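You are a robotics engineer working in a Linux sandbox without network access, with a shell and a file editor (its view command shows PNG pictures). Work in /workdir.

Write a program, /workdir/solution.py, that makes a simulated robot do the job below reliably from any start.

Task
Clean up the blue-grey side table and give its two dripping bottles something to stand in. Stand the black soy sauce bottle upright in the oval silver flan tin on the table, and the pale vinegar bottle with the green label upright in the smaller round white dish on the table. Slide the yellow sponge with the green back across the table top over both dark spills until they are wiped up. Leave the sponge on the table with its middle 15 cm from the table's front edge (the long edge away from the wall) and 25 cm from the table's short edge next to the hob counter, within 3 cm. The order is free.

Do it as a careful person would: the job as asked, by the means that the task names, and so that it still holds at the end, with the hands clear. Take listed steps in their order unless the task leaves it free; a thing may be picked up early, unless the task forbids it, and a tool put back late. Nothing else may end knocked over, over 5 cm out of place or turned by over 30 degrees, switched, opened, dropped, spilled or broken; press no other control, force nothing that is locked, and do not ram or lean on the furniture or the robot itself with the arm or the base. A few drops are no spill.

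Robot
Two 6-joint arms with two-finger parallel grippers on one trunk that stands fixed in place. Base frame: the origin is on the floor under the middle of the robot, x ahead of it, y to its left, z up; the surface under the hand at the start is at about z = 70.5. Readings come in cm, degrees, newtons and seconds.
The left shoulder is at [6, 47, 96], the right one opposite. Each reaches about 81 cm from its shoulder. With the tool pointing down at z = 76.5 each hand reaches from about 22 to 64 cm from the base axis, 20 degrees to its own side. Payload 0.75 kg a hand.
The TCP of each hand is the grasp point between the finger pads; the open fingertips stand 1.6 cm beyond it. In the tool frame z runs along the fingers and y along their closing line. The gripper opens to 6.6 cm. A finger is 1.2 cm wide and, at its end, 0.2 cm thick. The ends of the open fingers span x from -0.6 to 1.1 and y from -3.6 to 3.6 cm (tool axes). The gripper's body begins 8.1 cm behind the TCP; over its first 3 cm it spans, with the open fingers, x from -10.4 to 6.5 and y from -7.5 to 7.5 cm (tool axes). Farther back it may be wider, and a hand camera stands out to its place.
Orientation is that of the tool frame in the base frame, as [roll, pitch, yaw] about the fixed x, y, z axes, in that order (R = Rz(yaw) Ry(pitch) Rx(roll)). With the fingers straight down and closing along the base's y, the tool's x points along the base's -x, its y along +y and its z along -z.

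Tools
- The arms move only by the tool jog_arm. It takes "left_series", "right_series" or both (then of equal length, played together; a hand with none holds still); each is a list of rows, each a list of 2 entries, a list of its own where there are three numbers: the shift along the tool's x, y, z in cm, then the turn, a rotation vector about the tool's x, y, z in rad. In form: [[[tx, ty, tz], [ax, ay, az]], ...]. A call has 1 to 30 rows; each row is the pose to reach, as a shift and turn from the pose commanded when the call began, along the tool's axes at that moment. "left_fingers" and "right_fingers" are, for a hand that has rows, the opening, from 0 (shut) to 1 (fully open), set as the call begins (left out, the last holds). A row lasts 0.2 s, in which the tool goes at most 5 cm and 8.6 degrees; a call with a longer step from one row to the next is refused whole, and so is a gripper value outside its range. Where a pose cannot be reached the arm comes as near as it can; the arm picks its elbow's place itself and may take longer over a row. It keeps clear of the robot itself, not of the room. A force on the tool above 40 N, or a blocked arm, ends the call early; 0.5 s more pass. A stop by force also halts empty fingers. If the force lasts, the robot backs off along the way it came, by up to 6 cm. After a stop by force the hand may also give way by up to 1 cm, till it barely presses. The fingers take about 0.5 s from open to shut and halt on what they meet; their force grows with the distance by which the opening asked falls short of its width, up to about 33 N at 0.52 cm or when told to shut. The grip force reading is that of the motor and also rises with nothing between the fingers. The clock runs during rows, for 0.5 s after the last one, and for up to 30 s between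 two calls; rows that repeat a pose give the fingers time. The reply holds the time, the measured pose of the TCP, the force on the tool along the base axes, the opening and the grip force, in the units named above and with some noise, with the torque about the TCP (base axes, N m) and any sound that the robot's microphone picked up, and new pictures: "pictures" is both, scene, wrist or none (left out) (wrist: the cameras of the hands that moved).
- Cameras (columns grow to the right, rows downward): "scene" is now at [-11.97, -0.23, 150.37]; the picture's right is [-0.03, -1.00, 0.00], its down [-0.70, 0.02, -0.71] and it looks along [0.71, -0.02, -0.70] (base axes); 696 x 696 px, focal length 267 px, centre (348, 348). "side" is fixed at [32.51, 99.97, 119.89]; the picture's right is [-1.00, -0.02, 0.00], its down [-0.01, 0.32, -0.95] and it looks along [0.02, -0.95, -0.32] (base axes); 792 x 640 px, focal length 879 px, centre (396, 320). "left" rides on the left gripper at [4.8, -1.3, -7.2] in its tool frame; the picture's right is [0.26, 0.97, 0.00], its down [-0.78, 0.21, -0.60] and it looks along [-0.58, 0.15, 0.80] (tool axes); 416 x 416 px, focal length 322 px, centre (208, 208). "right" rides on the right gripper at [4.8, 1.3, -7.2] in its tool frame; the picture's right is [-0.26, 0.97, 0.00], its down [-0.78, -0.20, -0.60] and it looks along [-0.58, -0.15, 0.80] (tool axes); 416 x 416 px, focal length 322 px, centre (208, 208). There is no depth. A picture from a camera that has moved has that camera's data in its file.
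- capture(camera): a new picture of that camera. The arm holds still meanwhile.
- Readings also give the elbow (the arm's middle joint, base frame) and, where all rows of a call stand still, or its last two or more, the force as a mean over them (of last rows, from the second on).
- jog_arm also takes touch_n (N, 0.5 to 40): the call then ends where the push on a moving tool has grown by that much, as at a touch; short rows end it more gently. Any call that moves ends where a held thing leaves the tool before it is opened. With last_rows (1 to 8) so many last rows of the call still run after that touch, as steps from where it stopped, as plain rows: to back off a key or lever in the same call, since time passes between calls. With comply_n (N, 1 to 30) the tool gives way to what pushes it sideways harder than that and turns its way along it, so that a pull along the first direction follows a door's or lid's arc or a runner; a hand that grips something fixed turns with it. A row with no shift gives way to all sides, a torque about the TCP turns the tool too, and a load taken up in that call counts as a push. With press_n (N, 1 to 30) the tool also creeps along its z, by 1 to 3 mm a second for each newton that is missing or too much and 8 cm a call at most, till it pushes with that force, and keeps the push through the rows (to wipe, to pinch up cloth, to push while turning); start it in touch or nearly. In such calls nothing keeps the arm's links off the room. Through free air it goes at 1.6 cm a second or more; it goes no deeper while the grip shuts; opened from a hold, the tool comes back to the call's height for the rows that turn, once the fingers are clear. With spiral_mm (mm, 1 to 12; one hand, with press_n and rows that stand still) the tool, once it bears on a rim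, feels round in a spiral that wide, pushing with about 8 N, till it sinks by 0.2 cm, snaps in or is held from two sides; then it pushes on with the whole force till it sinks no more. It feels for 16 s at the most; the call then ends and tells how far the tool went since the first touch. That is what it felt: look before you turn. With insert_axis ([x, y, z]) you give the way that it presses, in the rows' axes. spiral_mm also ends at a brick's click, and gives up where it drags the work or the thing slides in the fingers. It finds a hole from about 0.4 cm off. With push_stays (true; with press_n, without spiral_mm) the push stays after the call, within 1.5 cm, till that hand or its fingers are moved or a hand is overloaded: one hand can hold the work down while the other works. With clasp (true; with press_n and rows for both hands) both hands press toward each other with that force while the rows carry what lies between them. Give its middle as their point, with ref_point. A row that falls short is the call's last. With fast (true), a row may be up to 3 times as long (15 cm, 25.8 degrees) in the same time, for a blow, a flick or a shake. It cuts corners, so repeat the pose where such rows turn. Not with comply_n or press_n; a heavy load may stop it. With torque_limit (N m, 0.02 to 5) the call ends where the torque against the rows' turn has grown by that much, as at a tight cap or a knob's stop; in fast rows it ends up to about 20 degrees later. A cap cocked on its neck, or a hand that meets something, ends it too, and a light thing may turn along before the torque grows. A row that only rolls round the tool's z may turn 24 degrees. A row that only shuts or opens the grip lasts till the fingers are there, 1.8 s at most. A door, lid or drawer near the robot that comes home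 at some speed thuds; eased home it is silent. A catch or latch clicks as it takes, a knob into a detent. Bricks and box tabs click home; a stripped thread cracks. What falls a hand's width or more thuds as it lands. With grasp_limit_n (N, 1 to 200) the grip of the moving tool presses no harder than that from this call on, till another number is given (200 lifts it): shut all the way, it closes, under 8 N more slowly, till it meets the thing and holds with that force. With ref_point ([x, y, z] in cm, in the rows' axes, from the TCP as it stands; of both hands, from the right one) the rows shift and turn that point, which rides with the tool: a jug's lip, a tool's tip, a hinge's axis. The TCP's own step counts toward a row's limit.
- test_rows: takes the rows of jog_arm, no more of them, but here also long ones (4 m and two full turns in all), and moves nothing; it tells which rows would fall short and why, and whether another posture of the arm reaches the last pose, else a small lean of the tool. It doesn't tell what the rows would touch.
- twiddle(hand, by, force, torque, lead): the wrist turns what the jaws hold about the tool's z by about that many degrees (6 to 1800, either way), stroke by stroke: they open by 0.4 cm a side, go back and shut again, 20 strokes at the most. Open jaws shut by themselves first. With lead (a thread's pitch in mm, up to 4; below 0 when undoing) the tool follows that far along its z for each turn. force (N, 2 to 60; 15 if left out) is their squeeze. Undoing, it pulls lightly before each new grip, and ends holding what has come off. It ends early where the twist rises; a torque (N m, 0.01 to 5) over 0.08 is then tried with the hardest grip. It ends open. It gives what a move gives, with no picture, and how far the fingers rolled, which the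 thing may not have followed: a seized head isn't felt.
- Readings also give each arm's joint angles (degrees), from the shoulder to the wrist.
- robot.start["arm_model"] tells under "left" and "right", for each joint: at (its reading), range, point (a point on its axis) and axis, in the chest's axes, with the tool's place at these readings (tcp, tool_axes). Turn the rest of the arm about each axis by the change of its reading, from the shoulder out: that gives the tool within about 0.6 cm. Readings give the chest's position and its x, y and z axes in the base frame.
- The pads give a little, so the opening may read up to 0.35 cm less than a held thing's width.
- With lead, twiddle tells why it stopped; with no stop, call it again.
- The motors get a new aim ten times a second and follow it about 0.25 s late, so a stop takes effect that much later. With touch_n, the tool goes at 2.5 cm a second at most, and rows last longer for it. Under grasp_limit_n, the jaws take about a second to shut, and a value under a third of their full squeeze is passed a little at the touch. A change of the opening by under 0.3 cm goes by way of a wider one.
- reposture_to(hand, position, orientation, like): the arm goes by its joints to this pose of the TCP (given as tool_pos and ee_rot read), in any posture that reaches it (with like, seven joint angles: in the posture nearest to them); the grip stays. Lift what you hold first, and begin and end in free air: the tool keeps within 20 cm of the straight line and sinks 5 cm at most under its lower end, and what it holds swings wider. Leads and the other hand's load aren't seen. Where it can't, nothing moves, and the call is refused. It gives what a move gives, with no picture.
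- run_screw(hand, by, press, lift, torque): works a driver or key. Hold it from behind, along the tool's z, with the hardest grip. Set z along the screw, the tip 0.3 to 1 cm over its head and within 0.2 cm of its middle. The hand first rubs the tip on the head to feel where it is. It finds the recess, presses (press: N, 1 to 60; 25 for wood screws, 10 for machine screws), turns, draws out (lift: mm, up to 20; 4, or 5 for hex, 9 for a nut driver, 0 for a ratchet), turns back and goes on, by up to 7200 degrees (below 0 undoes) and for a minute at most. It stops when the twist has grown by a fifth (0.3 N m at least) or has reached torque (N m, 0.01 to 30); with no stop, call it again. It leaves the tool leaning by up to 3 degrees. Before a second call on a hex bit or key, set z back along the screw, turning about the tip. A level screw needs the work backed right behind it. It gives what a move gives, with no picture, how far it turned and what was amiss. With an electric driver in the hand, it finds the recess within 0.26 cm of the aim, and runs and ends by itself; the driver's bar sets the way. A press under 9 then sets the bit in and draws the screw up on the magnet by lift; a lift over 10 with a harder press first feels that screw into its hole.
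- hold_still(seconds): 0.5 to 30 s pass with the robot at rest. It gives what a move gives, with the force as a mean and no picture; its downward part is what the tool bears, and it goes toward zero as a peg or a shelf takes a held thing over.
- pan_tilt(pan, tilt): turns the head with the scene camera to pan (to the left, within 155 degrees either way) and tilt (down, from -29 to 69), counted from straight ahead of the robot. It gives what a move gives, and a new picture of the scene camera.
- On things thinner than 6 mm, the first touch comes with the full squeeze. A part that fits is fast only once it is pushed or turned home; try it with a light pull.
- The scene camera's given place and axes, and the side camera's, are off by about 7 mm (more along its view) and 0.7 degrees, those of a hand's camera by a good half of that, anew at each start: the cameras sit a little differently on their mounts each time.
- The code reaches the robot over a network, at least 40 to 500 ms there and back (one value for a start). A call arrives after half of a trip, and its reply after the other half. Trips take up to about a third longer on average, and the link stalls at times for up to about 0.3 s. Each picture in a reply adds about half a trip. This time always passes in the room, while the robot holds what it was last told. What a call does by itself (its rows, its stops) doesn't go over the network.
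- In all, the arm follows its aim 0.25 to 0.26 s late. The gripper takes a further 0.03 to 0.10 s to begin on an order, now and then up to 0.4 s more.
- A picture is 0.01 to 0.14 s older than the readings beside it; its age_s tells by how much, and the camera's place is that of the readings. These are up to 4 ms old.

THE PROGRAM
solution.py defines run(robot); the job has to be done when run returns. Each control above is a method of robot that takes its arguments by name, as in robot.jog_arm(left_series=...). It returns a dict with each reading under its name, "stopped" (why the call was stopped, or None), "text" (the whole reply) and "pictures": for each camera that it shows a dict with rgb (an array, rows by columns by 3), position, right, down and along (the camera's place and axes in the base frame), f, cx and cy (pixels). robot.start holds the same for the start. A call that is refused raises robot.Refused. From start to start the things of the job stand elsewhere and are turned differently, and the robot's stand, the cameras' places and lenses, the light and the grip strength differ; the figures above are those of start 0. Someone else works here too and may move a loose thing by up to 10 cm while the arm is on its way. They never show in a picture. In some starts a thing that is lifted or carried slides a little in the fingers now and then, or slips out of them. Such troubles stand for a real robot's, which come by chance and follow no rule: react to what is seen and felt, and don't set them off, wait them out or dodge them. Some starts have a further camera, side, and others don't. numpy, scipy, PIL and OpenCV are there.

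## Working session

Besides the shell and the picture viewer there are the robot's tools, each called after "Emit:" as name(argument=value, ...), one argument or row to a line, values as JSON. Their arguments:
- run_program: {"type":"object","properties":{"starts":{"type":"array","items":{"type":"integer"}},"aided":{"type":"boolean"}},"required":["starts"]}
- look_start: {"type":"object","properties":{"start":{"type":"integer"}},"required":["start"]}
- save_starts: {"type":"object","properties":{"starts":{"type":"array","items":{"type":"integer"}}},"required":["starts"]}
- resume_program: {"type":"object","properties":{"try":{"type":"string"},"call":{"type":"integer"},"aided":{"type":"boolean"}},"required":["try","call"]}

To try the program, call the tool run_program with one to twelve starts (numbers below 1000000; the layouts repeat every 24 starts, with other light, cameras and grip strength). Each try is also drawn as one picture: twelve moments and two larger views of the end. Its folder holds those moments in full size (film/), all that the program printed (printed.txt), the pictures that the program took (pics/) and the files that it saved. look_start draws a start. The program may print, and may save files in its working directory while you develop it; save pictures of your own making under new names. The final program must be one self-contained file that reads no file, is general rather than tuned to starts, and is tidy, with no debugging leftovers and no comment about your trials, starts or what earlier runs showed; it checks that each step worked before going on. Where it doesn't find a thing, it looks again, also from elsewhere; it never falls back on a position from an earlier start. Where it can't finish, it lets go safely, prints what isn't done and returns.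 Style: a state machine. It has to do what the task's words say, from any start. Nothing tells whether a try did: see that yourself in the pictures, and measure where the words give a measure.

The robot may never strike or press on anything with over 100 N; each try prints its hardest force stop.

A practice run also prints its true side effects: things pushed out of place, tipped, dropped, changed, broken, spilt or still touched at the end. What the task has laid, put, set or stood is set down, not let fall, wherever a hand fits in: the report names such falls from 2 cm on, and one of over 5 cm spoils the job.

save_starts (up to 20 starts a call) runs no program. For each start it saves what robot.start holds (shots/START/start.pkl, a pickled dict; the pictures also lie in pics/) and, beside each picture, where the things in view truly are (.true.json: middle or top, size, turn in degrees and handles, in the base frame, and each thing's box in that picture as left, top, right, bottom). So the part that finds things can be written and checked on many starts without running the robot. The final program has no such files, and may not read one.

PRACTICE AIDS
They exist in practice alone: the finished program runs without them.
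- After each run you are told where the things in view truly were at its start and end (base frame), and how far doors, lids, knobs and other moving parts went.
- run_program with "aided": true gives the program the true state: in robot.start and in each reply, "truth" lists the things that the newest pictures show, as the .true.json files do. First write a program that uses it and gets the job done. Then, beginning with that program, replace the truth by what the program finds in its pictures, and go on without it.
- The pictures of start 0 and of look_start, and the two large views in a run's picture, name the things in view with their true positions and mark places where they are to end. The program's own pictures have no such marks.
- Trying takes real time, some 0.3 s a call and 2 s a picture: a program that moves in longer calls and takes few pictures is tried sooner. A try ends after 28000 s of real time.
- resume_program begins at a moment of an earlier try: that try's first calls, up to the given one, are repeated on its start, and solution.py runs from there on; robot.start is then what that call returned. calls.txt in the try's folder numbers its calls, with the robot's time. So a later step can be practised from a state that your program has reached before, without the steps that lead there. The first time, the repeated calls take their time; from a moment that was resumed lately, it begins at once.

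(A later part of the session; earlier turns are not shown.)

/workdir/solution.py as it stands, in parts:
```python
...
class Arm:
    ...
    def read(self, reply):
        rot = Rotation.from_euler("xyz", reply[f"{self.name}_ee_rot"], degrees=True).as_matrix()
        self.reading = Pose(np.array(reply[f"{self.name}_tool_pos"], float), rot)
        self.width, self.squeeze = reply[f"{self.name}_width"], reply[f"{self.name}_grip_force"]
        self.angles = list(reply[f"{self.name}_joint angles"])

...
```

```bash
cd /workdir; sed -n 850,1270p solution.py
```

```text
    def pose(self):
        return self.true_pose(self.reading)

    @pose.setter
    def pose(self, seen):
        forearm = self.forearm(self.reading)
        self.error = Pose(self.wrist(seen) - forearm.pos, forearm.rot.T @ seen.rot @ self.reading.rot.T @ forearm.rot)

    def straightened(self, pose, about):
        """The pose turned about the vertical through a point until the fingers lie in the arm's plane."""
        for _ in range(3):
            aim = self.reading_at(pose)
            swing = turn(wrap(self.bearing(aim.pos) - heading(aim.rot[:, 2])) * UP)
            pose = Pose(about, swing) @ pose.shifted(-about)
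        return pose

    def in_plane(self, pose):
        """The nearest pose with the fingers in the arm's plane; any other would spin a nearly straight wrist."""
        across, fingers = turn(self.bearing(pose.pos) * UP)[:, 1], pose.rot[:, 2]
        return Pose(pose.pos, turn(np.degrees(np.arcsin(across @ fingers)) * unit(np.cross(across, fingers))) @ pose.rot)

    def wrist(self, pose):
        return pose.world(-HAND_LENGTH * UP)

    def elbow(self, pose):
        waist, lift = self.joints(pose)[:2]
        return self.shoulder + turn(waist * UP) @ turn([0, lift, 0]) @ (UPPER_ARM * UP)

    def joints(self, pose):
        span = self.wrist(pose) - self.shoulder
        length = np.clip(norm(span), 1, UPPER_ARM + FOREARM - 0.01)
        lift = lean_of(unit(span)) - corner_angle(UPPER_ARM, length, FOREARM)
        fold = 180 - corner_angle(UPPER_ARM, FOREARM, length)
        rot = turn([0, -lift - fold, 0]) @ turn(-heading(span) * UP) @ pose.rot
        roll = wrap(heading(rot[:, 2]), 180)
        rot = turn(-roll * UP) @ rot
        bend = heading(rot[[2, 0], 2])
        return np.array([heading(span), lift, fold, roll, bend, heading(turn([0, -bend, 0]) @ rot[:, 0])])

    def pose_at(self, joints):
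        waist, lift, fold, roll, bend, twist = joints
        upper = turn(waist * UP) @ turn([0, lift, 0])
        lower = upper @ turn([0, fold, 0])
        hand = lower @ turn(roll * UP) @ turn([0, bend, 0]) @ turn(twist * UP)
        return Pose(self.shoulder + (UPPER_ARM * upper + FOREARM * lower + HAND_LENGTH * hand) @ UP, hand)

    def stretch(self, pose):
        return norm(self.wrist(pose) - self.shoulder)

    def reaches(self, pose, spare=0.0):
        """Whether the arm can take a pose, and clears the robot's deck in it."""
        _, lift, _, _, bend, _ = self.joints(pose)
        if not (14 < self.stretch(pose) < WRIST_REACH - spare and lift < 78 and abs(bend) < 118):
            return False
        x, _, z, radius = self.balls(pose.shifted(-self.error.pos)).T
        return np.all(np.hypot(np.maximum(x - DECK_FRONT, 0), np.maximum(z - DECK_TOP, 0)) > radius + 0.3)

    def above(self, pose):
        """The pose lifted clear of everything, and moved level toward the shoulder if that is out of reach."""
        pose = Pose(at_height(pose.pos, max(pose.pos[2], TRANSIT_Z)), pose.rot)
        span = self.wrist(pose) - self.shoulder
        excess = norm(span[:2]) - np.sqrt((WRIST_REACH - 1) ** 2 - span[2] ** 2)
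        return pose.shifted(-max(excess, 0) * self.outward(self.wrist(pose)))

    def balls(self, pose, opening=FULL_OPENING):
        """The hand and forearm as balls in the base frame."""
        hand = hand_balls(opening)
        forearm = np.linspace(self.wrist(pose), self.elbow(pose), 8)[1:]
        return np.vstack([np.column_stack([pose.world(hand[:, :3]), hand[:, 3]]), np.insert(forearm, 3, 3.8, 1)])

    def levers(self, pose):
        """How far the elbow, the wrist and the hand stand out from the shoulder."""
        return ([self.elbow(pose), self.wrist(pose), pose.pos] - self.shoulder) @ self.outward(self.wrist(pose))

    def overhang(self, pose):
        """How far the arm stands out beyond where its shoulder is strong enough to raise a bottle."""
        return self.levers(pose).mean() - HOISTING_LEVER

    def bearable(self, pose):
        """With a load in overhang, the pose gives way outward until the shoulder need not rise."""
        if self.load and self.overhang(self.reading) > 0:
            while self.joints(pose)[1] < self.joints(self.reading)[1]:
                pose = pose.shifted(0.05 * self.outward(pose.pos))
        return pose

    def losses(self, pose):
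        """By how many degrees each joint sags in a pose, and by how many it trails a motion."""
        elbow, wrist, hand = self.levers(pose) / 100
        causes = np.array([np.ones(6),
                           [0, (elbow + wrist + hand) / 3, (wrist + hand) / 2 - elbow, 0, hand - wrist, 0],
                           np.multiply([0, hand, hand - elbow, 0, hand - wrist, 0], self.load)])
        return np.sum(SAG * causes, 0) + self.extra_sag, np.sum(FRICTION * causes, 0) + self.extra_friction

    def between(self, start, end, pace):
        """Poses along a straight line, eased at both ends, about `pace` apart."""
        first, last = (turn(-self.bearing(pose.pos) * UP) @ pose.rot for pose in (start, end))
        spin = self.spin(end) - self.spin(start)
        tilt = turn_vector(last @ turn(-spin * UP) @ first.T)
        length = norm(end.pos - start.pos)
        count = int(max(length / pace, 2.2 * length ** 0.5, np.hypot(spin, norm(tilt)) / 4.5)) + 1
        poses = []
        for share in (1 - np.cos(np.linspace(0, np.pi, count + 1)[1:])) / 2:
            pos = start.pos + share * (end.pos - start.pos)
            poses.append(Pose(pos, turn(self.bearing(pos) * UP) @ turn(share * tilt) @ first @ turn(share * spin * UP)))
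        return poses

    def spin(self, pose):
        """How far the hand is turned about its fingers from the posture with a straight wrist."""
        return wrap(self.bearing(pose.pos) + 90 - heading(pose.rot[:, 1]))

    def move(self, *poses, pace=2.8, free=True):
        """Go through the poses on straight lines; `free` says that nothing is touched on arrival."""
        stops = [self.reading, *map(self.reading_at, poses)]
        joints, sliding, commands = self.joints(self.reading), np.zeros(6), []
        path = [pose for leg in zip(stops, stops[1:]) for pose in self.between(*leg, pace)]
        for pose in map(self.bearable, map(self.in_plane, path)):
            before, joints = joints, self.joints(pose)
            sag, friction = self.losses(pose)
            sliding = np.clip(sliding + wrap(joints - before, 180) / (0.15 * friction), -1, 1)
            commands.append(self.pose_at(joints - sag + sliding * friction))
        self.send(commands + commands[-1:])
        if free:
            miss = np.clip(wrap(self.joints(self.reading) - joints, 180), -1.5, 1.5) * (np.abs(sliding) > 0.9)
            miss[[3, 5]] *= abs(joints[4]) > 12
            self.extra_sag += 0.5 * miss
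            self.extra_friction = np.clip(self.extra_friction - 0.25 * sliding * miss, -0.6 * FRICTION[0], FRICTION[0])

    def settle(self, pose, tolerance=0.15, pace=1.0):
        for _ in range(4):
            self.move(pose, pace=pace)
            if norm(self.pose.pos - pose.pos) < tolerance:
                return
        if norm(self.pose.pos - pose.pos) > 1.0:
            raise Setback(f"the {self.name} hand does not get where it is sent")

    def lower(self, pose, expected):
        """Go down from a pose in small steps until the hand stalls because it is borne."""
        for depth in np.arange(0.8, expected + 3, 0.8):
            before = self.pose.pos[2]
            self.move(pose.shifted(-depth * UP), pace=0.4, free=False)
            sunk = pose.pos[2] - self.pose.pos[2]
            if before - self.pose.pos[2] < 0.3 and depth - sunk > (0.55 if sunk > expected - 0.7 else 1.5):
                return
        raise Setback(f"nothing bears what the {self.name} hand sets down")

    def park(self):
        """Rise clear of everything and leave the scene camera's view, with the fingers open."""
        if norm(self.pose.pos - self.home.pos) > 5:
            self.move(self.above(self.pose), self.true_pose(self.home))
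        self.error = Pose(np.zeros(3))
        if self.width < FULL_OPENING - 0.3:
            self.grip(1)
        if not self.command_known:
            angles = Rotation.from_matrix(self.home.rot).as_euler("xyz", degrees=True)
            self.command_known = True
            self.read(self.robot.reposture_to(hand=self.name, position=self.home.pos.tolist(),
                                              orientation=angles.tolist(), like=self.angles))
            self.command, self.extra_sag, self.extra_friction = self.home, np.zeros(6), np.zeros(6)

    def grip(self, opening):
        self.load = 0.0
        self.send([self.in_plane(self.resting_command())] * 4, **{f"{self.name}_fingers": opening})

    def send(self, commands, **options):
        steps = []
        for start, end in zip([self.command] + commands, commands):
            shift, swing = end.pos - start.pos, turn_vector(end.rot @ start.rot.T)
            count = int(max(norm(shift) / 4.8, norm(swing) / 8.2)) + 1
            steps += [Pose(start.pos + s * shift, turn(s * swing) @ start.rot) for s in np.linspace(0, 1, count + 1)[1:]]
        while steps:
            rows, origin = [], self.command.inverse()
            while steps and len(rows) < 30 and (not rows or norm(rows[-1][1]) < 2.5):
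                self.command = steps.pop(0)
                step = origin @ self.command
                rows.append([step.pos.tolist(), np.radians(turn_vector(step.rot)).tolist()])
            reply = self.robot.jog_arm(**{f"{self.name}_series": rows}, **options)
            self.read(reply)
            if reply["stopped"]:
                self.command, self.command_known = self.stopped_command(), False
                raise Setback(f"the {self.name} arm was stopped: {reply['stopped']}")
            if "out of reach" in reply["text"]:
                self.command_known = False
                miss = self.command.inverse() @ self.resting_command()
                if norm(miss.pos) > 2 or norm(turn_vector(miss.rot)) > 8:
                    self.command = self.resting_command()
                    raise Setback(f"the {self.name} hand cannot reach where it is sent")


def robot_mask(view, arms):
    """The pixels of the scene camera that the robot's arms and deck cover."""
    upper_arms = [np.insert(np.linspace(arm.shoulder, arm.elbow(arm.pose), 6), 3, 6, 1) for arm in arms]
    balls = np.vstack(upper_arms + [arm.balls(arm.pose, arm.width) for arm in arms])
    deck = view.cover(box(7, 70, [DECK_TOP]) + [DECK_FRONT - 9, 0, 0])
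    black = np.zeros(view.shape, bool)
    for pixels in blobs(view.colour("black"), 2500):
        black[pixels[:, 1], pixels[:, 0]] = True
    return view.cover_balls(balls[:, :3], balls[:, 3]) | deck | grow(black & grow(deck, 18), 2)


class HandCamera:
    """A hand's camera. The open fingers in its picture show how it sits on the hand."""

    def __init__(self, robot, arm):
        self.robot, self.arm = robot, arm
        picture = robot.start["pictures"][arm.name]
        self.white = View(picture).white
        self.given_mount = arm.reading.inverse() @ View.given_camera(picture)
        self.mount, self.support = self.given_mount, 0.65
        self.calibrate(picture)

    def calibrate(self, picture):
        view, moves = View(picture, self.given_mount, self.white), freedom([0.3] * 3, [0.3] * 3)
        guesses = [Pose(depth * self.given_mount.rot[:, 2]) for depth in (-0.7, 0, 0.7)]
        fit = best_fit(fit_outline(view, finger_outline, pose, moves, 35, (10, 6, 3, 2), slack=2) for pose in guesses)
        if fit.support > self.support:
            self.mount, self.support = fit.pose.inverse() @ self.given_mount, fit.support

    def look(self, shrink=1):
        """A new view, and the mask of the fingers in it."""
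        picture = self.robot.capture(camera=self.arm.name)["pictures"][self.arm.name]
        self.arm.reading = View.given_camera(picture) @ self.given_mount.inverse()
        if self.support < 0.85 and self.arm.width > FULL_OPENING - 0.1:
            self.calibrate(picture)
        picture = {"rgb": cv2.resize(picture["rgb"], None, None, 1 / shrink, 1 / shrink, cv2.INTER_AREA),
                   **{key: picture[key] / shrink for key in ("f", "cx", "cy")}}
        view = View(picture, self.arm.pose @ self.mount, self.white)
        finger = np.vstack([box(0.7, 0.25, [1.75]) + [0.5, 0.15, 0], box(2.2, 1.9, [-4.5]) + [0.5, 1.8, 0]])
        fingers = [self.arm.pose.world((finger + [0, self.arm.width / 2, 0]) * [1, side, 1]) for side in (-1, 1)]
        return view, grow(view.cover(*fingers), 4 // shrink)

    def sight(self, view, hidden, outline, known, guesses, moves):
        """Learn where the hand truly is from a thing whose place the scene camera has given.

        Tell whether the thing's outline shows plainly; if not, the first guess serves for the next look.
        """
        if not guesses:
            return False
        fit = best_fit(fit_outline(view, outline, pose, moves, 0, (20, 12, 7, 4, 3), hidden, 2) for pose in guesses)
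        plain = fit.support > 0.6 and fit.seen > 0.5
        pose = known @ (fit.pose if plain else guesses[0]).inverse() @ self.arm.pose
        change = self.arm.pose.inverse() @ pose
        if norm(change.pos) > 7 or norm(turn_vector(change.rot)) > 18:
            raise Setback("the thing is no longer where it was")
        self.arm.pose = pose
        return plain

    def cap_freedom(self, shift):
        """A cap's outline shows its place and, by its lean, how far forearm and hand are rolled."""
        rolls = [6.5 * self.arm.forearm(self.arm.reading).rot[:, 2], 4 * self.arm.pose.rot[:, 2]]
        return np.vstack([freedom([shift] * 3), np.pad(rolls, ((0, 0), (3, 0)))])

    def sight_cap(self, bottle):
        view, hidden = self.look()
        cap, eye = bottle @ Pose(CAP_LEVEL * UP), view.camera.pos
        patches = [view.rays(pixels.mean(0)) * view.focal * (CAP_AREA / len(pixels)) ** 0.5
                   for pixels in blobs(view.colour("red"), 250)]
        patches.sort(key=lambda patch: norm(eye + patch - cap.pos))
        guesses = [Pose(eye + (norm(cap.pos - eye) + beyond) * unit(patch), cap.rot)
                   for patch in patches[:1] for beyond in (0, -1.5, 1.5, -3, 3)]
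        return self.sight(view, hidden, partial(cap_outline, 0), cap, guesses, self.cap_freedom(1.5))

    def sight_sponge(self, sponge):
        def overlap(pose):
            pad = pose.world(box(SPONGE_LENGTH / 2, SPONGE_WIDTH / 2, [SPONGE_PAD_LEVEL, SPONGE_HEIGHT]))
            return np.sum(green[view.cover(pad) & ~hidden] - 0.5)

        view, hidden = self.look()
        green = view.colour("greenish")
        places = [Pose(point, sponge.rot) for point in top_down_grid(sponge, 5, 5, 1).reshape(-1, 3)]
        guesses = [pose for pose in sorted(places, key=overlap, reverse=True)[:4] if overlap(pose) > 0]
        moves = freedom([1.5, 1.5, 0.3], [3, 3, 5], self.arm.pose.pos - sponge.pos)
        plain = self.sight(view, hidden, sponge_outline, sponge, guesses, moves)
        self.arm.error = Pose(self.arm.error.pos)
        return plain

    def sponge_under_fingers(self):
        view, hidden = self.look()
        core = np.vstack([ellipse(2, 2, z, 12) for z in (0, -2)])
        under = view.cover(self.arm.pose.world(FINGER_END) + core) & ~hidden
        return under.any() and (view.colour("greenish") | view.colour("yellowish"))[under].mean() > 0.6

    def held_cap(self, expected):
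        """Where the held cap is in the tool frame: as expected, or slid down from there."""
        view, _ = self.look()
        guesses = [self.arm.pose @ expected @ Pose(-slide * UP) for slide in (0, 1.2, 2.4, 3.6)]
        fit = best_fit(fit_outline(view, partial(cap_outline, 0), pose, self.cap_freedom(0.5), 45, (16, 10, 6, 3), slack=3)
                       for pose in guesses)
        if fit.support < 0.45 or fit.seen < 0.5:
            raise Setback("the hand's camera does not show the cap between the fingers")
        return self.arm.pose.local(fit.pose.pos)


# ---------------------------------------------------------------- planning

Plan = namedtuple("Plan", "thing arm pitch goal")

MARGINS = (2.5, 1.3, 0.2)
CARRY_HEIGHT, NECK_LEVEL, NECK_WIDTH = 4.5, 20.3, 2.5
LOOKOUT, LOOKOUT_PITCH = Pose(np.array([1.2, 0.0, -14.0])), 60
STAND_OFF = Pose(np.array([2.4, 0.0, -8.6]))
SPONGE_IN_VIEW = np.array([-3.5, 0.0, 10.0])
# The turning points of the strokes over a spill: outward from the shoulder, and across.
STROKES = ((2.4, 4.5), (2.4, -4.5), (0.8, 4.5), (-0.8, -4.5), (-2.4, 4.5), (-2.4, -4.5), (0.0, 4.5))
TACK_SLOPE, TACK_LENGTH = 1.5, 4.0


def first(options):
    return next(filter(None, options), None)


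def facing(arm, point):
    return Pose(point, turn(arm.bearing(point) * UP))


def along(points, spacing=2.0):
    """Points closely spaced along a path."""
    return np.vstack([np.linspace(a, b, int(norm(b - a) / spacing) + 2) for a, b in zip(points, points[1:])])


def find_route(table, start, goal, clearance, margin, leg=lambda start, end: [end]):
    """The points on the table through which a thing gets round the others to a goal, or None."""
    @lru_cache(None)
    def free(x, y):
        return clearance(np.array([x, y, TABLE_Z])) > needed

    if clearance(goal) < 0:
        return None
    needed = min(margin, max(clearance(start), 0) - 0.8, clearance(goal) - 0.8)
    for stops in [[goal]] + [[via, goal] for via in table.spots([start, goal], 4)[:70]]:
        route = [point for a, b in zip([start] + stops, stops) for point in leg(a, b)]
        if all(free(round(x), round(y)) for x, y, _ in along([start] + route)):
            return route
    return None


def neck_grasp(arm, bottle, pitch):
    neck = bottle.world(NECK_LEVEL * UP)
    return Pose(neck, hand_rotation(arm.bearing(neck), pitch)) @ Pose(-PAD)


def overhang_at(plan, point):
    return plan.arm.overhang(neck_grasp(plan.arm, Pose(point), plan.pitch))


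def bottle_route(table, plan, goal, margin):
    def clearance(point):
        bottle = Pose(point + CARRY_HEIGHT * UP)
        hand = neck_grasp(plan.arm, bottle, plan.pitch)
        if not plan.arm.reaches(hand, -3) or plan.arm.overhang(hand) > farthest:
            return -np.inf
        return table.clearance(np.vstack([plan.arm.balls(hand, NECK_WIDTH), posts_of(plan.thing, bottle)]), plan.thing)

    start = at_height(table.things[plan.thing].pos, TABLE_Z)
    farthest = max(overhang_at(plan, start), overhang_at(plan, goal), -2) + 1
    return find_route(table, start, goal, clearance, margin)


class Sliding:
    """The ways in which the sponge can be slid from where it lies, under two spread fingertips."""

    def __init__(self, table, plan):
        self.table, self.arm, self.pitch = table, plan.arm, plan.pitch
        self.start = table.things["sponge"].pos
        self.turned = facing(self.arm, self.start).inverse() @ table.things["sponge"]
        chord = 1 / np.max(np.abs(self.turned.rot[1, :2]) / [SPONGE_LENGTH, SPONGE_WIDTH])
        self.spread = float(np.clip(chord - 3.2, 3.4, 5.0))

    def sponge(self, point):
        return facing(self.arm, point) @ self.turned

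    def hand(self, point, tool_point=FINGER_END):
        """The steepest hand in easy reach that has a point of its frame on the back of the sponge."""
        back, lever = point + SPONGE_HEIGHT * UP, tool_point + HAND_LENGTH * UP
        span = back - self.arm.shoulder
        pitch = lean_of(unit(span)) - 90 + corner_angle(norm(span), norm(lever), EASY_REACH) - heading(lever[[2, 0]])
        return Pose(back, hand_rotation(self.arm.bearing(back), np.clip(pitch, 32, self.pitch))) @ Pose(-tool_point)

    def clearance(self, point):
        hand = self.hand(point)
        if self.table.inset(point) < 4.5 or not self.arm.reaches(hand, -3):
            return -np.inf
        sponge = posts_of("sponge", self.sponge(point)) - [0, 0, SPONGE_HEIGHT / 2, 0]
        return self.table.clearance(np.vstack([self.arm.balls(hand, self.spread), sponge]), "sponge")

    def tacks(self, start, end):
        """A zigzag that stays near the fingertips' line; pushed square to it, the sponge could roll over."""
        frame = facing(self.arm, (start + end) / 2)
        outward, across, _ = (end - start) @ frame.rot
        excess = max(abs(outward) - abs(across) / TACK_SLOPE, 0) / 2
        tack = frame.rot @ [np.copysign(excess, outward), -np.copysign(excess * TACK_SLOPE, across), 0]
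        count = int(norm(tack) / TACK_LENGTH + 0.6)
        return [start + ((k + 0.5) * (end - start) + side * tack) / count for k in range(count) for side in (-0.5, 0.5)] + [end]

    def route(self, goal, margin):
        return find_route(self.table, self.start, goal, self.clearance, margin, self.tacks)

    def wiping(self, spill, margin):
        """The route to a spill and to and fro over all of it, or None. Strokes are cut short where room lacks."""
        frame, strokes = facing(self.arm, spill.mean(0)), []
        for outward, across in STROKES:
            points = (frame.world([a * outward, b * across, 0]) for a in (1, 0.5, 0) for b in np.linspace(1, -0.2, 9))
            strokes += islice((point for point in points if self.clearance(point) > margin), 1)
        if len(strokes) < 4 or norm(spill[:, None] - along(strokes, 0.5)).min(1).max() > SPONGE_WIDTH / 2 - 0.3:
            return None
        route = self.route(strokes[0], margin)
        return route and route + strokes[1:]


class Planner:
    """Finds steps that are in reach, keep a margin from everything else and stay in the scene camera's view."""

    def __init__(self, arms, view, margin):
        self.arms, self.view, self.margin = arms, view, margin

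    def allows(self, table, plan, poses):
        return (all(plan.arm.reaches(pose, self.margin - MARGINS[0]) for pose in poses)
                and all(table.clearance(plan.arm.balls(pose), plan.thing) > self.margin for pose in poses))

    def step(self, table, name, goal):
        return self.sponge_step(table) if name == "sponge" else self.bottle_step(table, name, goal)
```

```bash
cd /workdir; sed -n 1270,1700p solution.py
```

```text
    def first_step(self, table, jobs):
        """The first step of an order in which all the jobs can be done."""
        for job in jobs:
            plan, rest = self.step(table, job, table.goal(job)), [other for other in jobs if other != job]
            if plan and (not rest or self.first_step(table.imagine(job, plan.goal), rest)):
                return plan
        return None

    def room_making_step(self, table, jobs):
        """Moving a bottle to a free spot, after which all the jobs can be done."""
        moves = [(norm(spot - table.things[name].pos), name, spot) for name in jobs if name in VESSEL_OF
                 for spot in table.free_spots(name, table.things[name].pos, 8)[:20]]
        for _, name, spot in sorted(moves, key=lambda move: move[0]):
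            plan = self.bottle_step(table, name, spot)
            if plan and self.first_step(table.imagine(name, spot), jobs):
                return plan
        return None

    def bottle_step(self, table, name, goal):
        def awkwardness(plan):
            hands = (neck_grasp(plan.arm, Pose(point + CARRY_HEIGHT * UP), plan.pitch) for point in (bottle.pos, goal))
            stretch, overhang = max(map(plan.arm.stretch, hands)), overhang_at(plan, goal)
            return max(stretch - EASY_REACH, 0) + max(overhang + 1, 0) + stretch / 50 + abs(plan.pitch - 45) / 15

        bottle = table.things[name]
        plans = [Plan(name, arm, pitch, goal) for arm, pitch in product(self.arms, (55, 48, 40, 32, 25, 18, 10))]
        lifted_from = [bottle.pos] if table.seat_at(goal) else [bottle.pos, goal]
        plans = [plan for plan in plans if all(overhang_at(plan, point) < -1 for point in lifted_from)]
        for plan in sorted(plans, key=awkwardness):
            grasp, release = (neck_grasp(plan.arm, pose, plan.pitch) for pose in (bottle, Pose(goal)))
            lifted, hover = grasp.shifted(CARRY_HEIGHT * UP), release.shifted(CARRY_HEIGHT * UP)
            if (self.allows(table, plan, [hover, lifted, grasp @ STAND_OFF, grasp, release])
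                    and self.in_sight(table, plan, hover) and bottle_route(table, plan, goal, self.margin)):
                return plan
        return None

    def in_sight(self, table, plan, hover):
        """Whether the scene camera sees enough of a bottle held over its vessel, and of the rim."""
        name, arm, _, goal = plan
        if not table.seat_at(goal) or self.margin == MARGINS[-1]:
            return True
        view, vessel, balls = self.view, VESSEL_OF[name], arm.balls(hover, NECK_WIDTH)
        bottle = Pose(goal + CARRY_HEIGHT * UP)
        hidden = view.cover_balls(balls[:, :3], balls[:, 3]) | table.screened(view, name, goal)
        _, bottle_seen = trace(view, partial(bottle_outline, name), bottle, hidden)
        hidden |= table.imagine(name, bottle.pos).covered(view, name)
        _, rim_seen = trace(view, partial(vessel_outline, vessel), table.things[vessel], hidden)
        return bottle_seen > 0.5 and rim_seen > 0.3

    def sponge_step(self, table):
        arm = min(self.arms, key=lambda arm: norm(table.mark - arm.shoulder))
        for pitch in (90, 75, 60, 45):
            plan = Plan("sponge", arm, pitch, table.mark)
            sliding = Sliding(table, plan)
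            if (self.allows(table, plan, [sliding.hand(sliding.start), sliding.hand(sliding.start, SPONGE_IN_VIEW)])
                    and all(sliding.wiping(spill, self.margin) for spill in table.spills)
                    and sliding.route(table.mark, self.margin)):
                return plan
        return None


def next_step(table, arms, view, jobs):
    """The next step of the order with the widest margin that lets all the jobs be done, else one of them."""
    planners = [Planner(arms, view, margin) for margin in MARGINS]
    for planner in planners:
        plan = planner.first_step(table, jobs)
        if not plan and planner is not planners[0]:
            plan = planner.room_making_step(table, jobs)
        if plan:
            return first(wider.step(table, plan.thing, plan.goal) for wider in planners)
    return first(next_step(table, arms, view, [job]) for job in jobs) if len(jobs) > 1 else None


def uncovering_step(table, arms, view, name):
    """Moving a bottle well aside, since what is missing may stand behind it."""
    place = table.things[name].pos
    spots = [spot for spot in table.free_spots(name, place, 4) if abs(spot[1] - place[1]) > 9 and spot[0] < place[0] + 4]
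    return first(Planner(arms, view, MARGINS[1]).bottle_step(table, name, spot) for spot in spots[:12])


# ---------------------------------------------------------------- the state machine

TRIES_PER_THING, TRIES_PER_HOLD, SETBACK_LIMIT = 7, 3, 20
WIPING_ROUNDS, ROUNDS_PER_PRESS = 6, 3
SEARCH_PANS = (0, 12, -12)
BOTTLE_WEIGHT, SPONGE_PRESS = 4.5, 1.1


class State(Enum):
    LOOK = auto()
    FIND_TABLE = auto()
    SEARCH = auto()
    CHOOSE = auto()
    PRESS_SPONGE = auto()
    WIPE = auto()
    PLACE_SPONGE = auto()
    TAKE_BOTTLE = auto()
    CARRY_BOTTLE = auto()
    STAND_BOTTLE = auto()
    RECOVER = auto()
    LET_GO = auto()
    DONE = auto()


class Job:
    """Each state is a method that checks its own outcome and returns the next state."""

    def __init__(self, robot):
        self.robot = robot
        self.arms = [Arm(robot, name) for name in HANDS]
        self.cameras = {arm: HandCamera(robot, arm) for arm in self.arms}
        self.table = self.view = self.plan = None
        self.hold = None  # the held bottle's pose in the tool frame
        self.setbacks_in_hold = 0
        self.searched = False
        self.tries = Counter()

    def run(self):
        state, setbacks = State.LOOK, 0
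        while state is not State.DONE:
            try:
                state = getattr(self, state.name.lower())()
            except (Setback, self.robot.Refused) as setback:
                print(f"{state.name}: {setback}")
                setbacks += 1
                if self.hold is not None:
                    self.setbacks_in_hold += 1
                    state = State.RECOVER if self.setbacks_in_hold < 2 * TRIES_PER_HOLD else State.LET_GO
                else:
                    state = State.DONE if state is State.LOOK and setbacks > SETBACK_LIMIT else State.LOOK
        self.report()

    def report(self):
        if self.table is None:
            print("Not done: the table was not found, so nothing was handled.")
            return
        undone = [f"the {bottle} bottle is not seen upright in the {vessel}"
                  for bottle, vessel in VESSEL_OF.items() if not self.table.placed(bottle)]
        undone += ["the spills are not both seen wiped up"] * (not self.table.spills_wiped())
        undone += ["the sponge is not seen at its place"] * (not self.table.sponge_at_mark())
        print(f"Not done: {'; '.join(undone)}." if undone else "The job is done.")

    # ---- looking and choosing

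    def scene(self):
        """Take a new view with the scene camera and return the mask of the robot in it."""
        self.view = View(self.robot.capture(camera="scene")["pictures"]["scene"])
        return robot_mask(self.view, self.arms)

    def look(self):
        for arm in self.arms:
            arm.park()
        hidden = self.scene()
        if self.table is None:
            pose = locate_table(self.view, hidden)
            if pose is None:
                return State.FIND_TABLE
            self.table = Table(pose)
        self.table.find_clutter(self.view)
        self.table.survey(self.view, hidden)
        return State.SEARCH if self.table.missing() and not self.searched else State.CHOOSE

    def find_table(self):
        if self.tries[State.FIND_TABLE] == len(SEARCH_PANS):
            return State.DONE
        self.tries[State.FIND_TABLE] += 1
        self.robot.pan_tilt(pan=SEARCH_PANS[self.tries[State.FIND_TABLE] - 1], tilt=52)
        return State.LOOK

    def search(self):
        """Look from elsewhere, with the hands' cameras, for what the scene camera does not show."""
        self.searched = True
        for arm in reversed(self.arms):
            for inward in (55, 25):
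                if set(self.table.missing()) - {"spill"}:
                    arm.move(arm.raised(inward, 36))
                    self.table.add_missing(*self.cameras[arm].look(shrink=2))
            arm.park()
        return State.LOOK if self.table.missing() else State.CHOOSE

    def choose(self):
        table = self.table
        jobs = [job for job in table.jobs() if job in table.things and self.tries[job] < TRIES_PER_THING]
        if "sponge" in jobs and table.sponge_at_mark() and not self.wiping_due():
            jobs.remove("sponge")
        self.plan = next_step(table, self.arms, self.view, [job for job in jobs if table.goal(job) is not None])
        if self.plan is None and table.missing():
            self.plan = first(uncovering_step(table, self.arms, self.view, job)
                              for job in jobs if job in VESSEL_OF and self.tries[job] < 2)
        if self.plan is None:
            return State.DONE
        self.tries[self.plan.thing] += 1
        self.searched = False
        return State.PRESS_SPONGE if self.plan.thing == "sponge" else State.TAKE_BOTTLE

    def approach(self, pose):
        """Move the hand toward its thing, and check that everything has stayed where it was."""
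        self.plan.arm.move(pose)
        before, hidden = dict(self.table.things), self.scene()
        self.table.survey(self.view, hidden)
        target, others = self.plan.thing, self.table.things.keys() & before.keys()
        allowed = {**dict.fromkeys(others, 3.0), target: 1.5}
        moved = [name for name in allowed if not self.table.near_last_place(name, before[name], allowed[name])]
        if moved:
            raise Setback(f"no longer where it was: {', '.join(moved)}")
        self.table.things = before

    def get_in_sight(self, viewpoint, sight):
        for _ in range(3):
            self.approach(viewpoint)
            if sight(self.table.things[self.plan.thing]):
                return
        raise Setback("the hand's camera does not show the thing where it was")

    # ---- the sponge

    def wiping_due(self):
        return bool(self.table.spills) and self.tries[State.WIPE] < WIPING_ROUNDS

    def press_sponge(self):
        """Set the spread fingertips on the sponge's back."""
        arm, sliding = self.plan.arm, Sliding(self.table, self.plan)
        viewpoint = sliding.hand(sliding.start, SPONGE_IN_VIEW)
        self.approach(arm.above(viewpoint))
        self.get_in_sight(viewpoint, self.cameras[arm].sight_sponge)
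        arm.grip(sliding.spread / FULL_OPENING)
        arm.settle(sliding.hand(sliding.start).shifted(1.2 * UP), 0.3)
        self.slide(sliding, [sliding.start])
        return State.WIPE if self.wiping_due() else State.PLACE_SPONGE

    def slide(self, sliding, route):
        if route is None:
            raise Setback("there is no room to slide the sponge")
        self.plan.arm.move(*(sliding.hand(point).shifted(-SPONGE_PRESS * UP) for point in route), pace=1.3, free=False)
        self.table.things["sponge"] = sliding.sponge(route[-1])
        if not self.cameras[self.plan.arm].sponge_under_fingers():
            raise Setback("the sponge is not under the fingertips")

    def slide_to(self, *goals):
        """Slide the sponge to the first of the goals that it can get to."""
        sliding = Sliding(self.table, self.plan)
        self.slide(sliding, first(sliding.route(goal, margin) for goal in goals for margin in MARGINS))

    def wipe(self):
        """Wipe over the spills, then slide the sponge aside and see whether they are gone."""
        table = self.table
        for spill in sorted(table.spills, key=lambda spill: -norm(spill.mean(0) - table.mark)):
            sliding = Sliding(table, self.plan)
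            self.slide(sliding, first(sliding.wiping(spill, margin) for margin in MARGINS))
        self.tries[State.WIPE] += 1
        self.slide_to(table.pose.world(MARK + [2.5, 5, 0]), table.mark)
        hidden = self.scene()
        table.inspect_spills(self.view, hidden)
        return State.WIPE if self.wiping_due() and self.tries[State.WIPE] % ROUNDS_PER_PRESS else State.PLACE_SPONGE

    def place_sponge(self):
        arm, mark = self.plan.arm, self.table.mark
        self.slide_to(mark)
        lag = mark - at_height(arm.pose.world(FINGER_END), TABLE_Z)
        if norm(lag) > 0.4:
            self.slide_to(mark + lag)
        arm.move(arm.pose.shifted(4 * UP), pace=0.8)
        return State.LOOK

    # ---- the bottles

    def holding(self):
        return self.plan.arm.squeeze > 4 and self.plan.arm.width > 1.5

    def hanging_by_cap(self):
        """Whether the bottle has slid down so far that it is better taken anew."""
        return self.hold.local(PAD)[2] > BOTTLE_HEIGHT

    def check_hold(self):
        if not self.holding():
            raise Setback(f"the {self.plan.thing} bottle is not in the fingers")

    def take_bottle(self):
        arm, bottle = self.plan.arm, self.table.things[self.plan.thing]
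        camera, neck, grasp = self.cameras[arm], bottle.world(NECK_LEVEL * UP), neck_grasp(arm, bottle, self.plan.pitch)
        self.approach(arm.above(neck_grasp(arm, bottle, LOOKOUT_PITCH) @ LOOKOUT))
        camera.sight_cap(bottle)
        self.get_in_sight(grasp @ STAND_OFF, camera.sight_cap)
        hand = arm.straightened(grasp, neck)
        arm.move(hand @ Pose(-5.5 * UP), hand, pace=1.2)
        if not camera.sight_cap(bottle) or norm(arm.pose.pos - hand.pos) > 2.5:
            raise Setback("the hand's camera does not show the cap between the fingers")
        arm.settle(arm.straightened(grasp, neck), 0.25)
        self.hold, self.setbacks_in_hold = arm.pose.inverse() @ bottle, 0
        arm.grip(0)
        self.check_hold()
        self.measure_hold()
        arm.pose = arm.pose.shifted((bottle.pos - arm.pose.world(self.hold.pos)) * UP)
        arm.load = BOTTLE_WEIGHT
        self.lift()
        return State.CARRY_BOTTLE

    def foot_height(self):
        return self.plan.arm.pose.world(self.hold.pos)[2] - TABLE_Z

    def lift(self):
        arm = self.plan.arm
        arm.settle(arm.pose.shifted((CARRY_HEIGHT - self.foot_height()) * UP), 0.5)

    def measure_hold(self):
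        """Follow any slide of the bottle in the fingers."""
        cap = self.hold @ Pose(CAP_LEVEL * UP)
        self.hold = self.hold.shifted(self.cameras[self.plan.arm].held_cap(cap) - cap.pos)

    def watch_bottle(self):
        """Look at the held bottle and the table; tell whether the scene camera sees the bottle."""
        arm, name = self.plan.arm, self.plan.thing
        self.check_hold()
        self.measure_hold()
        hidden, guess, cap = self.scene(), arm.pose @ self.hold, CAP_LEVEL * UP
        mask = hidden | self.table.screened(self.view, name, guess.pos)
        fits = (fit_outline(self.view, partial(bottle_outline, name), guess, freedom([shift, shift, 0], [5, 5, 0], cap),
                            search, (4, 3, 2, 2), mask) for shift, search in ((0.5, 10), (3, 22)))
        fit = first(fit for fit in fits if fit.seen > 0.3 and fit.support > 0.65)
        if fit:
            arm.pose = arm.pose.shifted(at_height(fit.pose.world(cap) - guess.world(cap), 0))
            self.hold = arm.pose.inverse() @ fit.pose
        self.table.things[name] = arm.pose @ self.hold
        self.table.survey(self.view, hidden, name)
        return fit is not None

    def upright_at(self, foot):
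        """The hand's pose that has the held bottle upright with its foot at a point."""
        return self.plan.arm.straightened(Pose(foot) @ self.hold.inverse(), foot)

    def carry_to(self, goal):
        """Carry the bottle over a place on the table; tell whether there was a way."""
        route = first(bottle_route(self.table, self.plan, goal, margin) for margin in (4, *MARGINS))
        if not route:
            return False
        if self.foot_height() < CARRY_HEIGHT - 0.8:
            self.lift()
        self.plan.arm.move(*(self.upright_at(point + CARRY_HEIGHT * UP) for point in route), pace=1.5)
        return True

    def short_of(self, goal):
        """Where to halt before a far goal, since the arm could not draw a bottle back from beyond it."""
        return goal - np.clip(overhang_at(self.plan, goal) + 2.5, 0, 5) * self.plan.arm.outward(goal)

    def carry_bottle(self):
        """Carry the bottle until it is seen upright over the middle of its vessel, or to its free spot."""
        table, name, goal = self.table, self.plan.thing, self.plan.goal
        if not table.seat_at(goal):
            self.watch_bottle()
            self.put_bottle_aside(goal)
            return State.LOOK
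        for attempt in range(8):
            seen = self.watch_bottle() or attempt > 3
            bottle = table.things[name]
            if table.goal(name) is not None:
                goal = table.goal(name)
                over = norm((bottle.pos - goal)[:2]) < 0.5 and lean_of(bottle.rot[:, 2]) < 2.5
                if seen and over and table.rim_seen[VESSEL_OF[name]]:
                    return State.STAND_BOTTLE
            far = norm((bottle.pos - goal)[:2]) > 8
            if far and self.hanging_by_cap():
                self.put_bottle_aside(bottle.pos)
                return State.LOOK
            if not any(map(self.carry_to, [self.short_of(goal), goal] if far else [goal])):
                raise Setback("there is no way to the vessel")
        raise Setback("the bottle is not seen over its vessel")

    def stand_bottle(self):
        arm, name = self.plan.arm, self.plan.thing
        vessel, goal = VESSELS[VESSEL_OF[name]], self.table.goal(name)
        hand = self.upright_at(goal + (vessel.height + 0.4) * UP)
        arm.settle(hand, 0.2)
        arm.lower(hand, vessel.height + 0.4 - vessel.seat)
        self.measure_hold()
        if self.foot_height() > (vessel.seat + vessel.height) / 2:
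            raise Setback("the bottle does not go down into its vessel")
        self.release()
        return State.LOOK

    def put_bottle_aside(self, near):
        arm = self.plan.arm
        for spot in self.table.free_spots(self.plan.thing, near)[:30]:
            if norm((spot - arm.pose.world(self.hold.pos))[:2]) < 1 or self.carry_to(spot):
                hand = self.upright_at(spot + 1.5 * UP)
                arm.move(hand, pace=1.0, free=False)
                arm.lower(hand, 1.5)
                self.release()
                return
        raise Setback("no free spot is in reach")

    # ---- letting go

    def release(self):
        arm = self.plan.arm
        self.table.things[self.plan.thing], self.hold = arm.pose @ self.hold, None
        arm.grip(1)

    def recover(self):
        """Go on with a bottle that is still held; if that keeps failing, put it down and look afresh."""
        arm = self.plan.arm
        if not (arm.load and self.holding()):
            self.release()
            return State.LOOK
        self.lift()
        if self.setbacks_in_hold < TRIES_PER_HOLD:
            return State.CARRY_BOTTLE
        bottle = self.table.things[self.plan.thing] = arm.pose @ self.hold
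        self.put_bottle_aside(bottle.pos)
        return State.LOOK

    def let_go(self):
        """The last resort: set the held bottle down right where it is."""
        arm = self.plan.arm
        try:
            arm.lower(arm.pose, self.foot_height())
        finally:
            self.release()
        return State.LOOK


def run(robot):
    Job(robot).run()
```

```bash
cd /workdir; python - <<'E'
import ast,re,collections
src=open('solution.py').read()
t=ast.parse(src)
words=collections.Counter(re.findall(r'[A-Za-z_]\w*',src))
names=set()
for n in ast.walk(t):
    if isinstance(n,(ast.FunctionDef,ast.ClassDef)): names.add(n.name)
    elif isinstance(n,ast.Name) and isinstance(n.ctx,ast.Store): names.add(n.id)
    elif isinstance(n,ast.Attribute) and isinstance(n.ctx,ast.Store): names.add(n.attr)
    elif isinstance(n,ast.alias): names.add(n.asname or n.name)
print([n for n in names if words[n]==1])
print(max(len(l) for l in src.splitlines()))
E
grep -n "open(\|truth\|imwrite\|pickle\|debug" solution.py; md5sum solution.py
```

```text
['carry_bottle', 'press_sponge', 'take_bottle', 'let_go', 'stand_bottle', 'recover', 'find_table', 'place_sponge', '__matmul__', 'choose']
128
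28a7040f8b88db460694194916e6460e  solution.py
```

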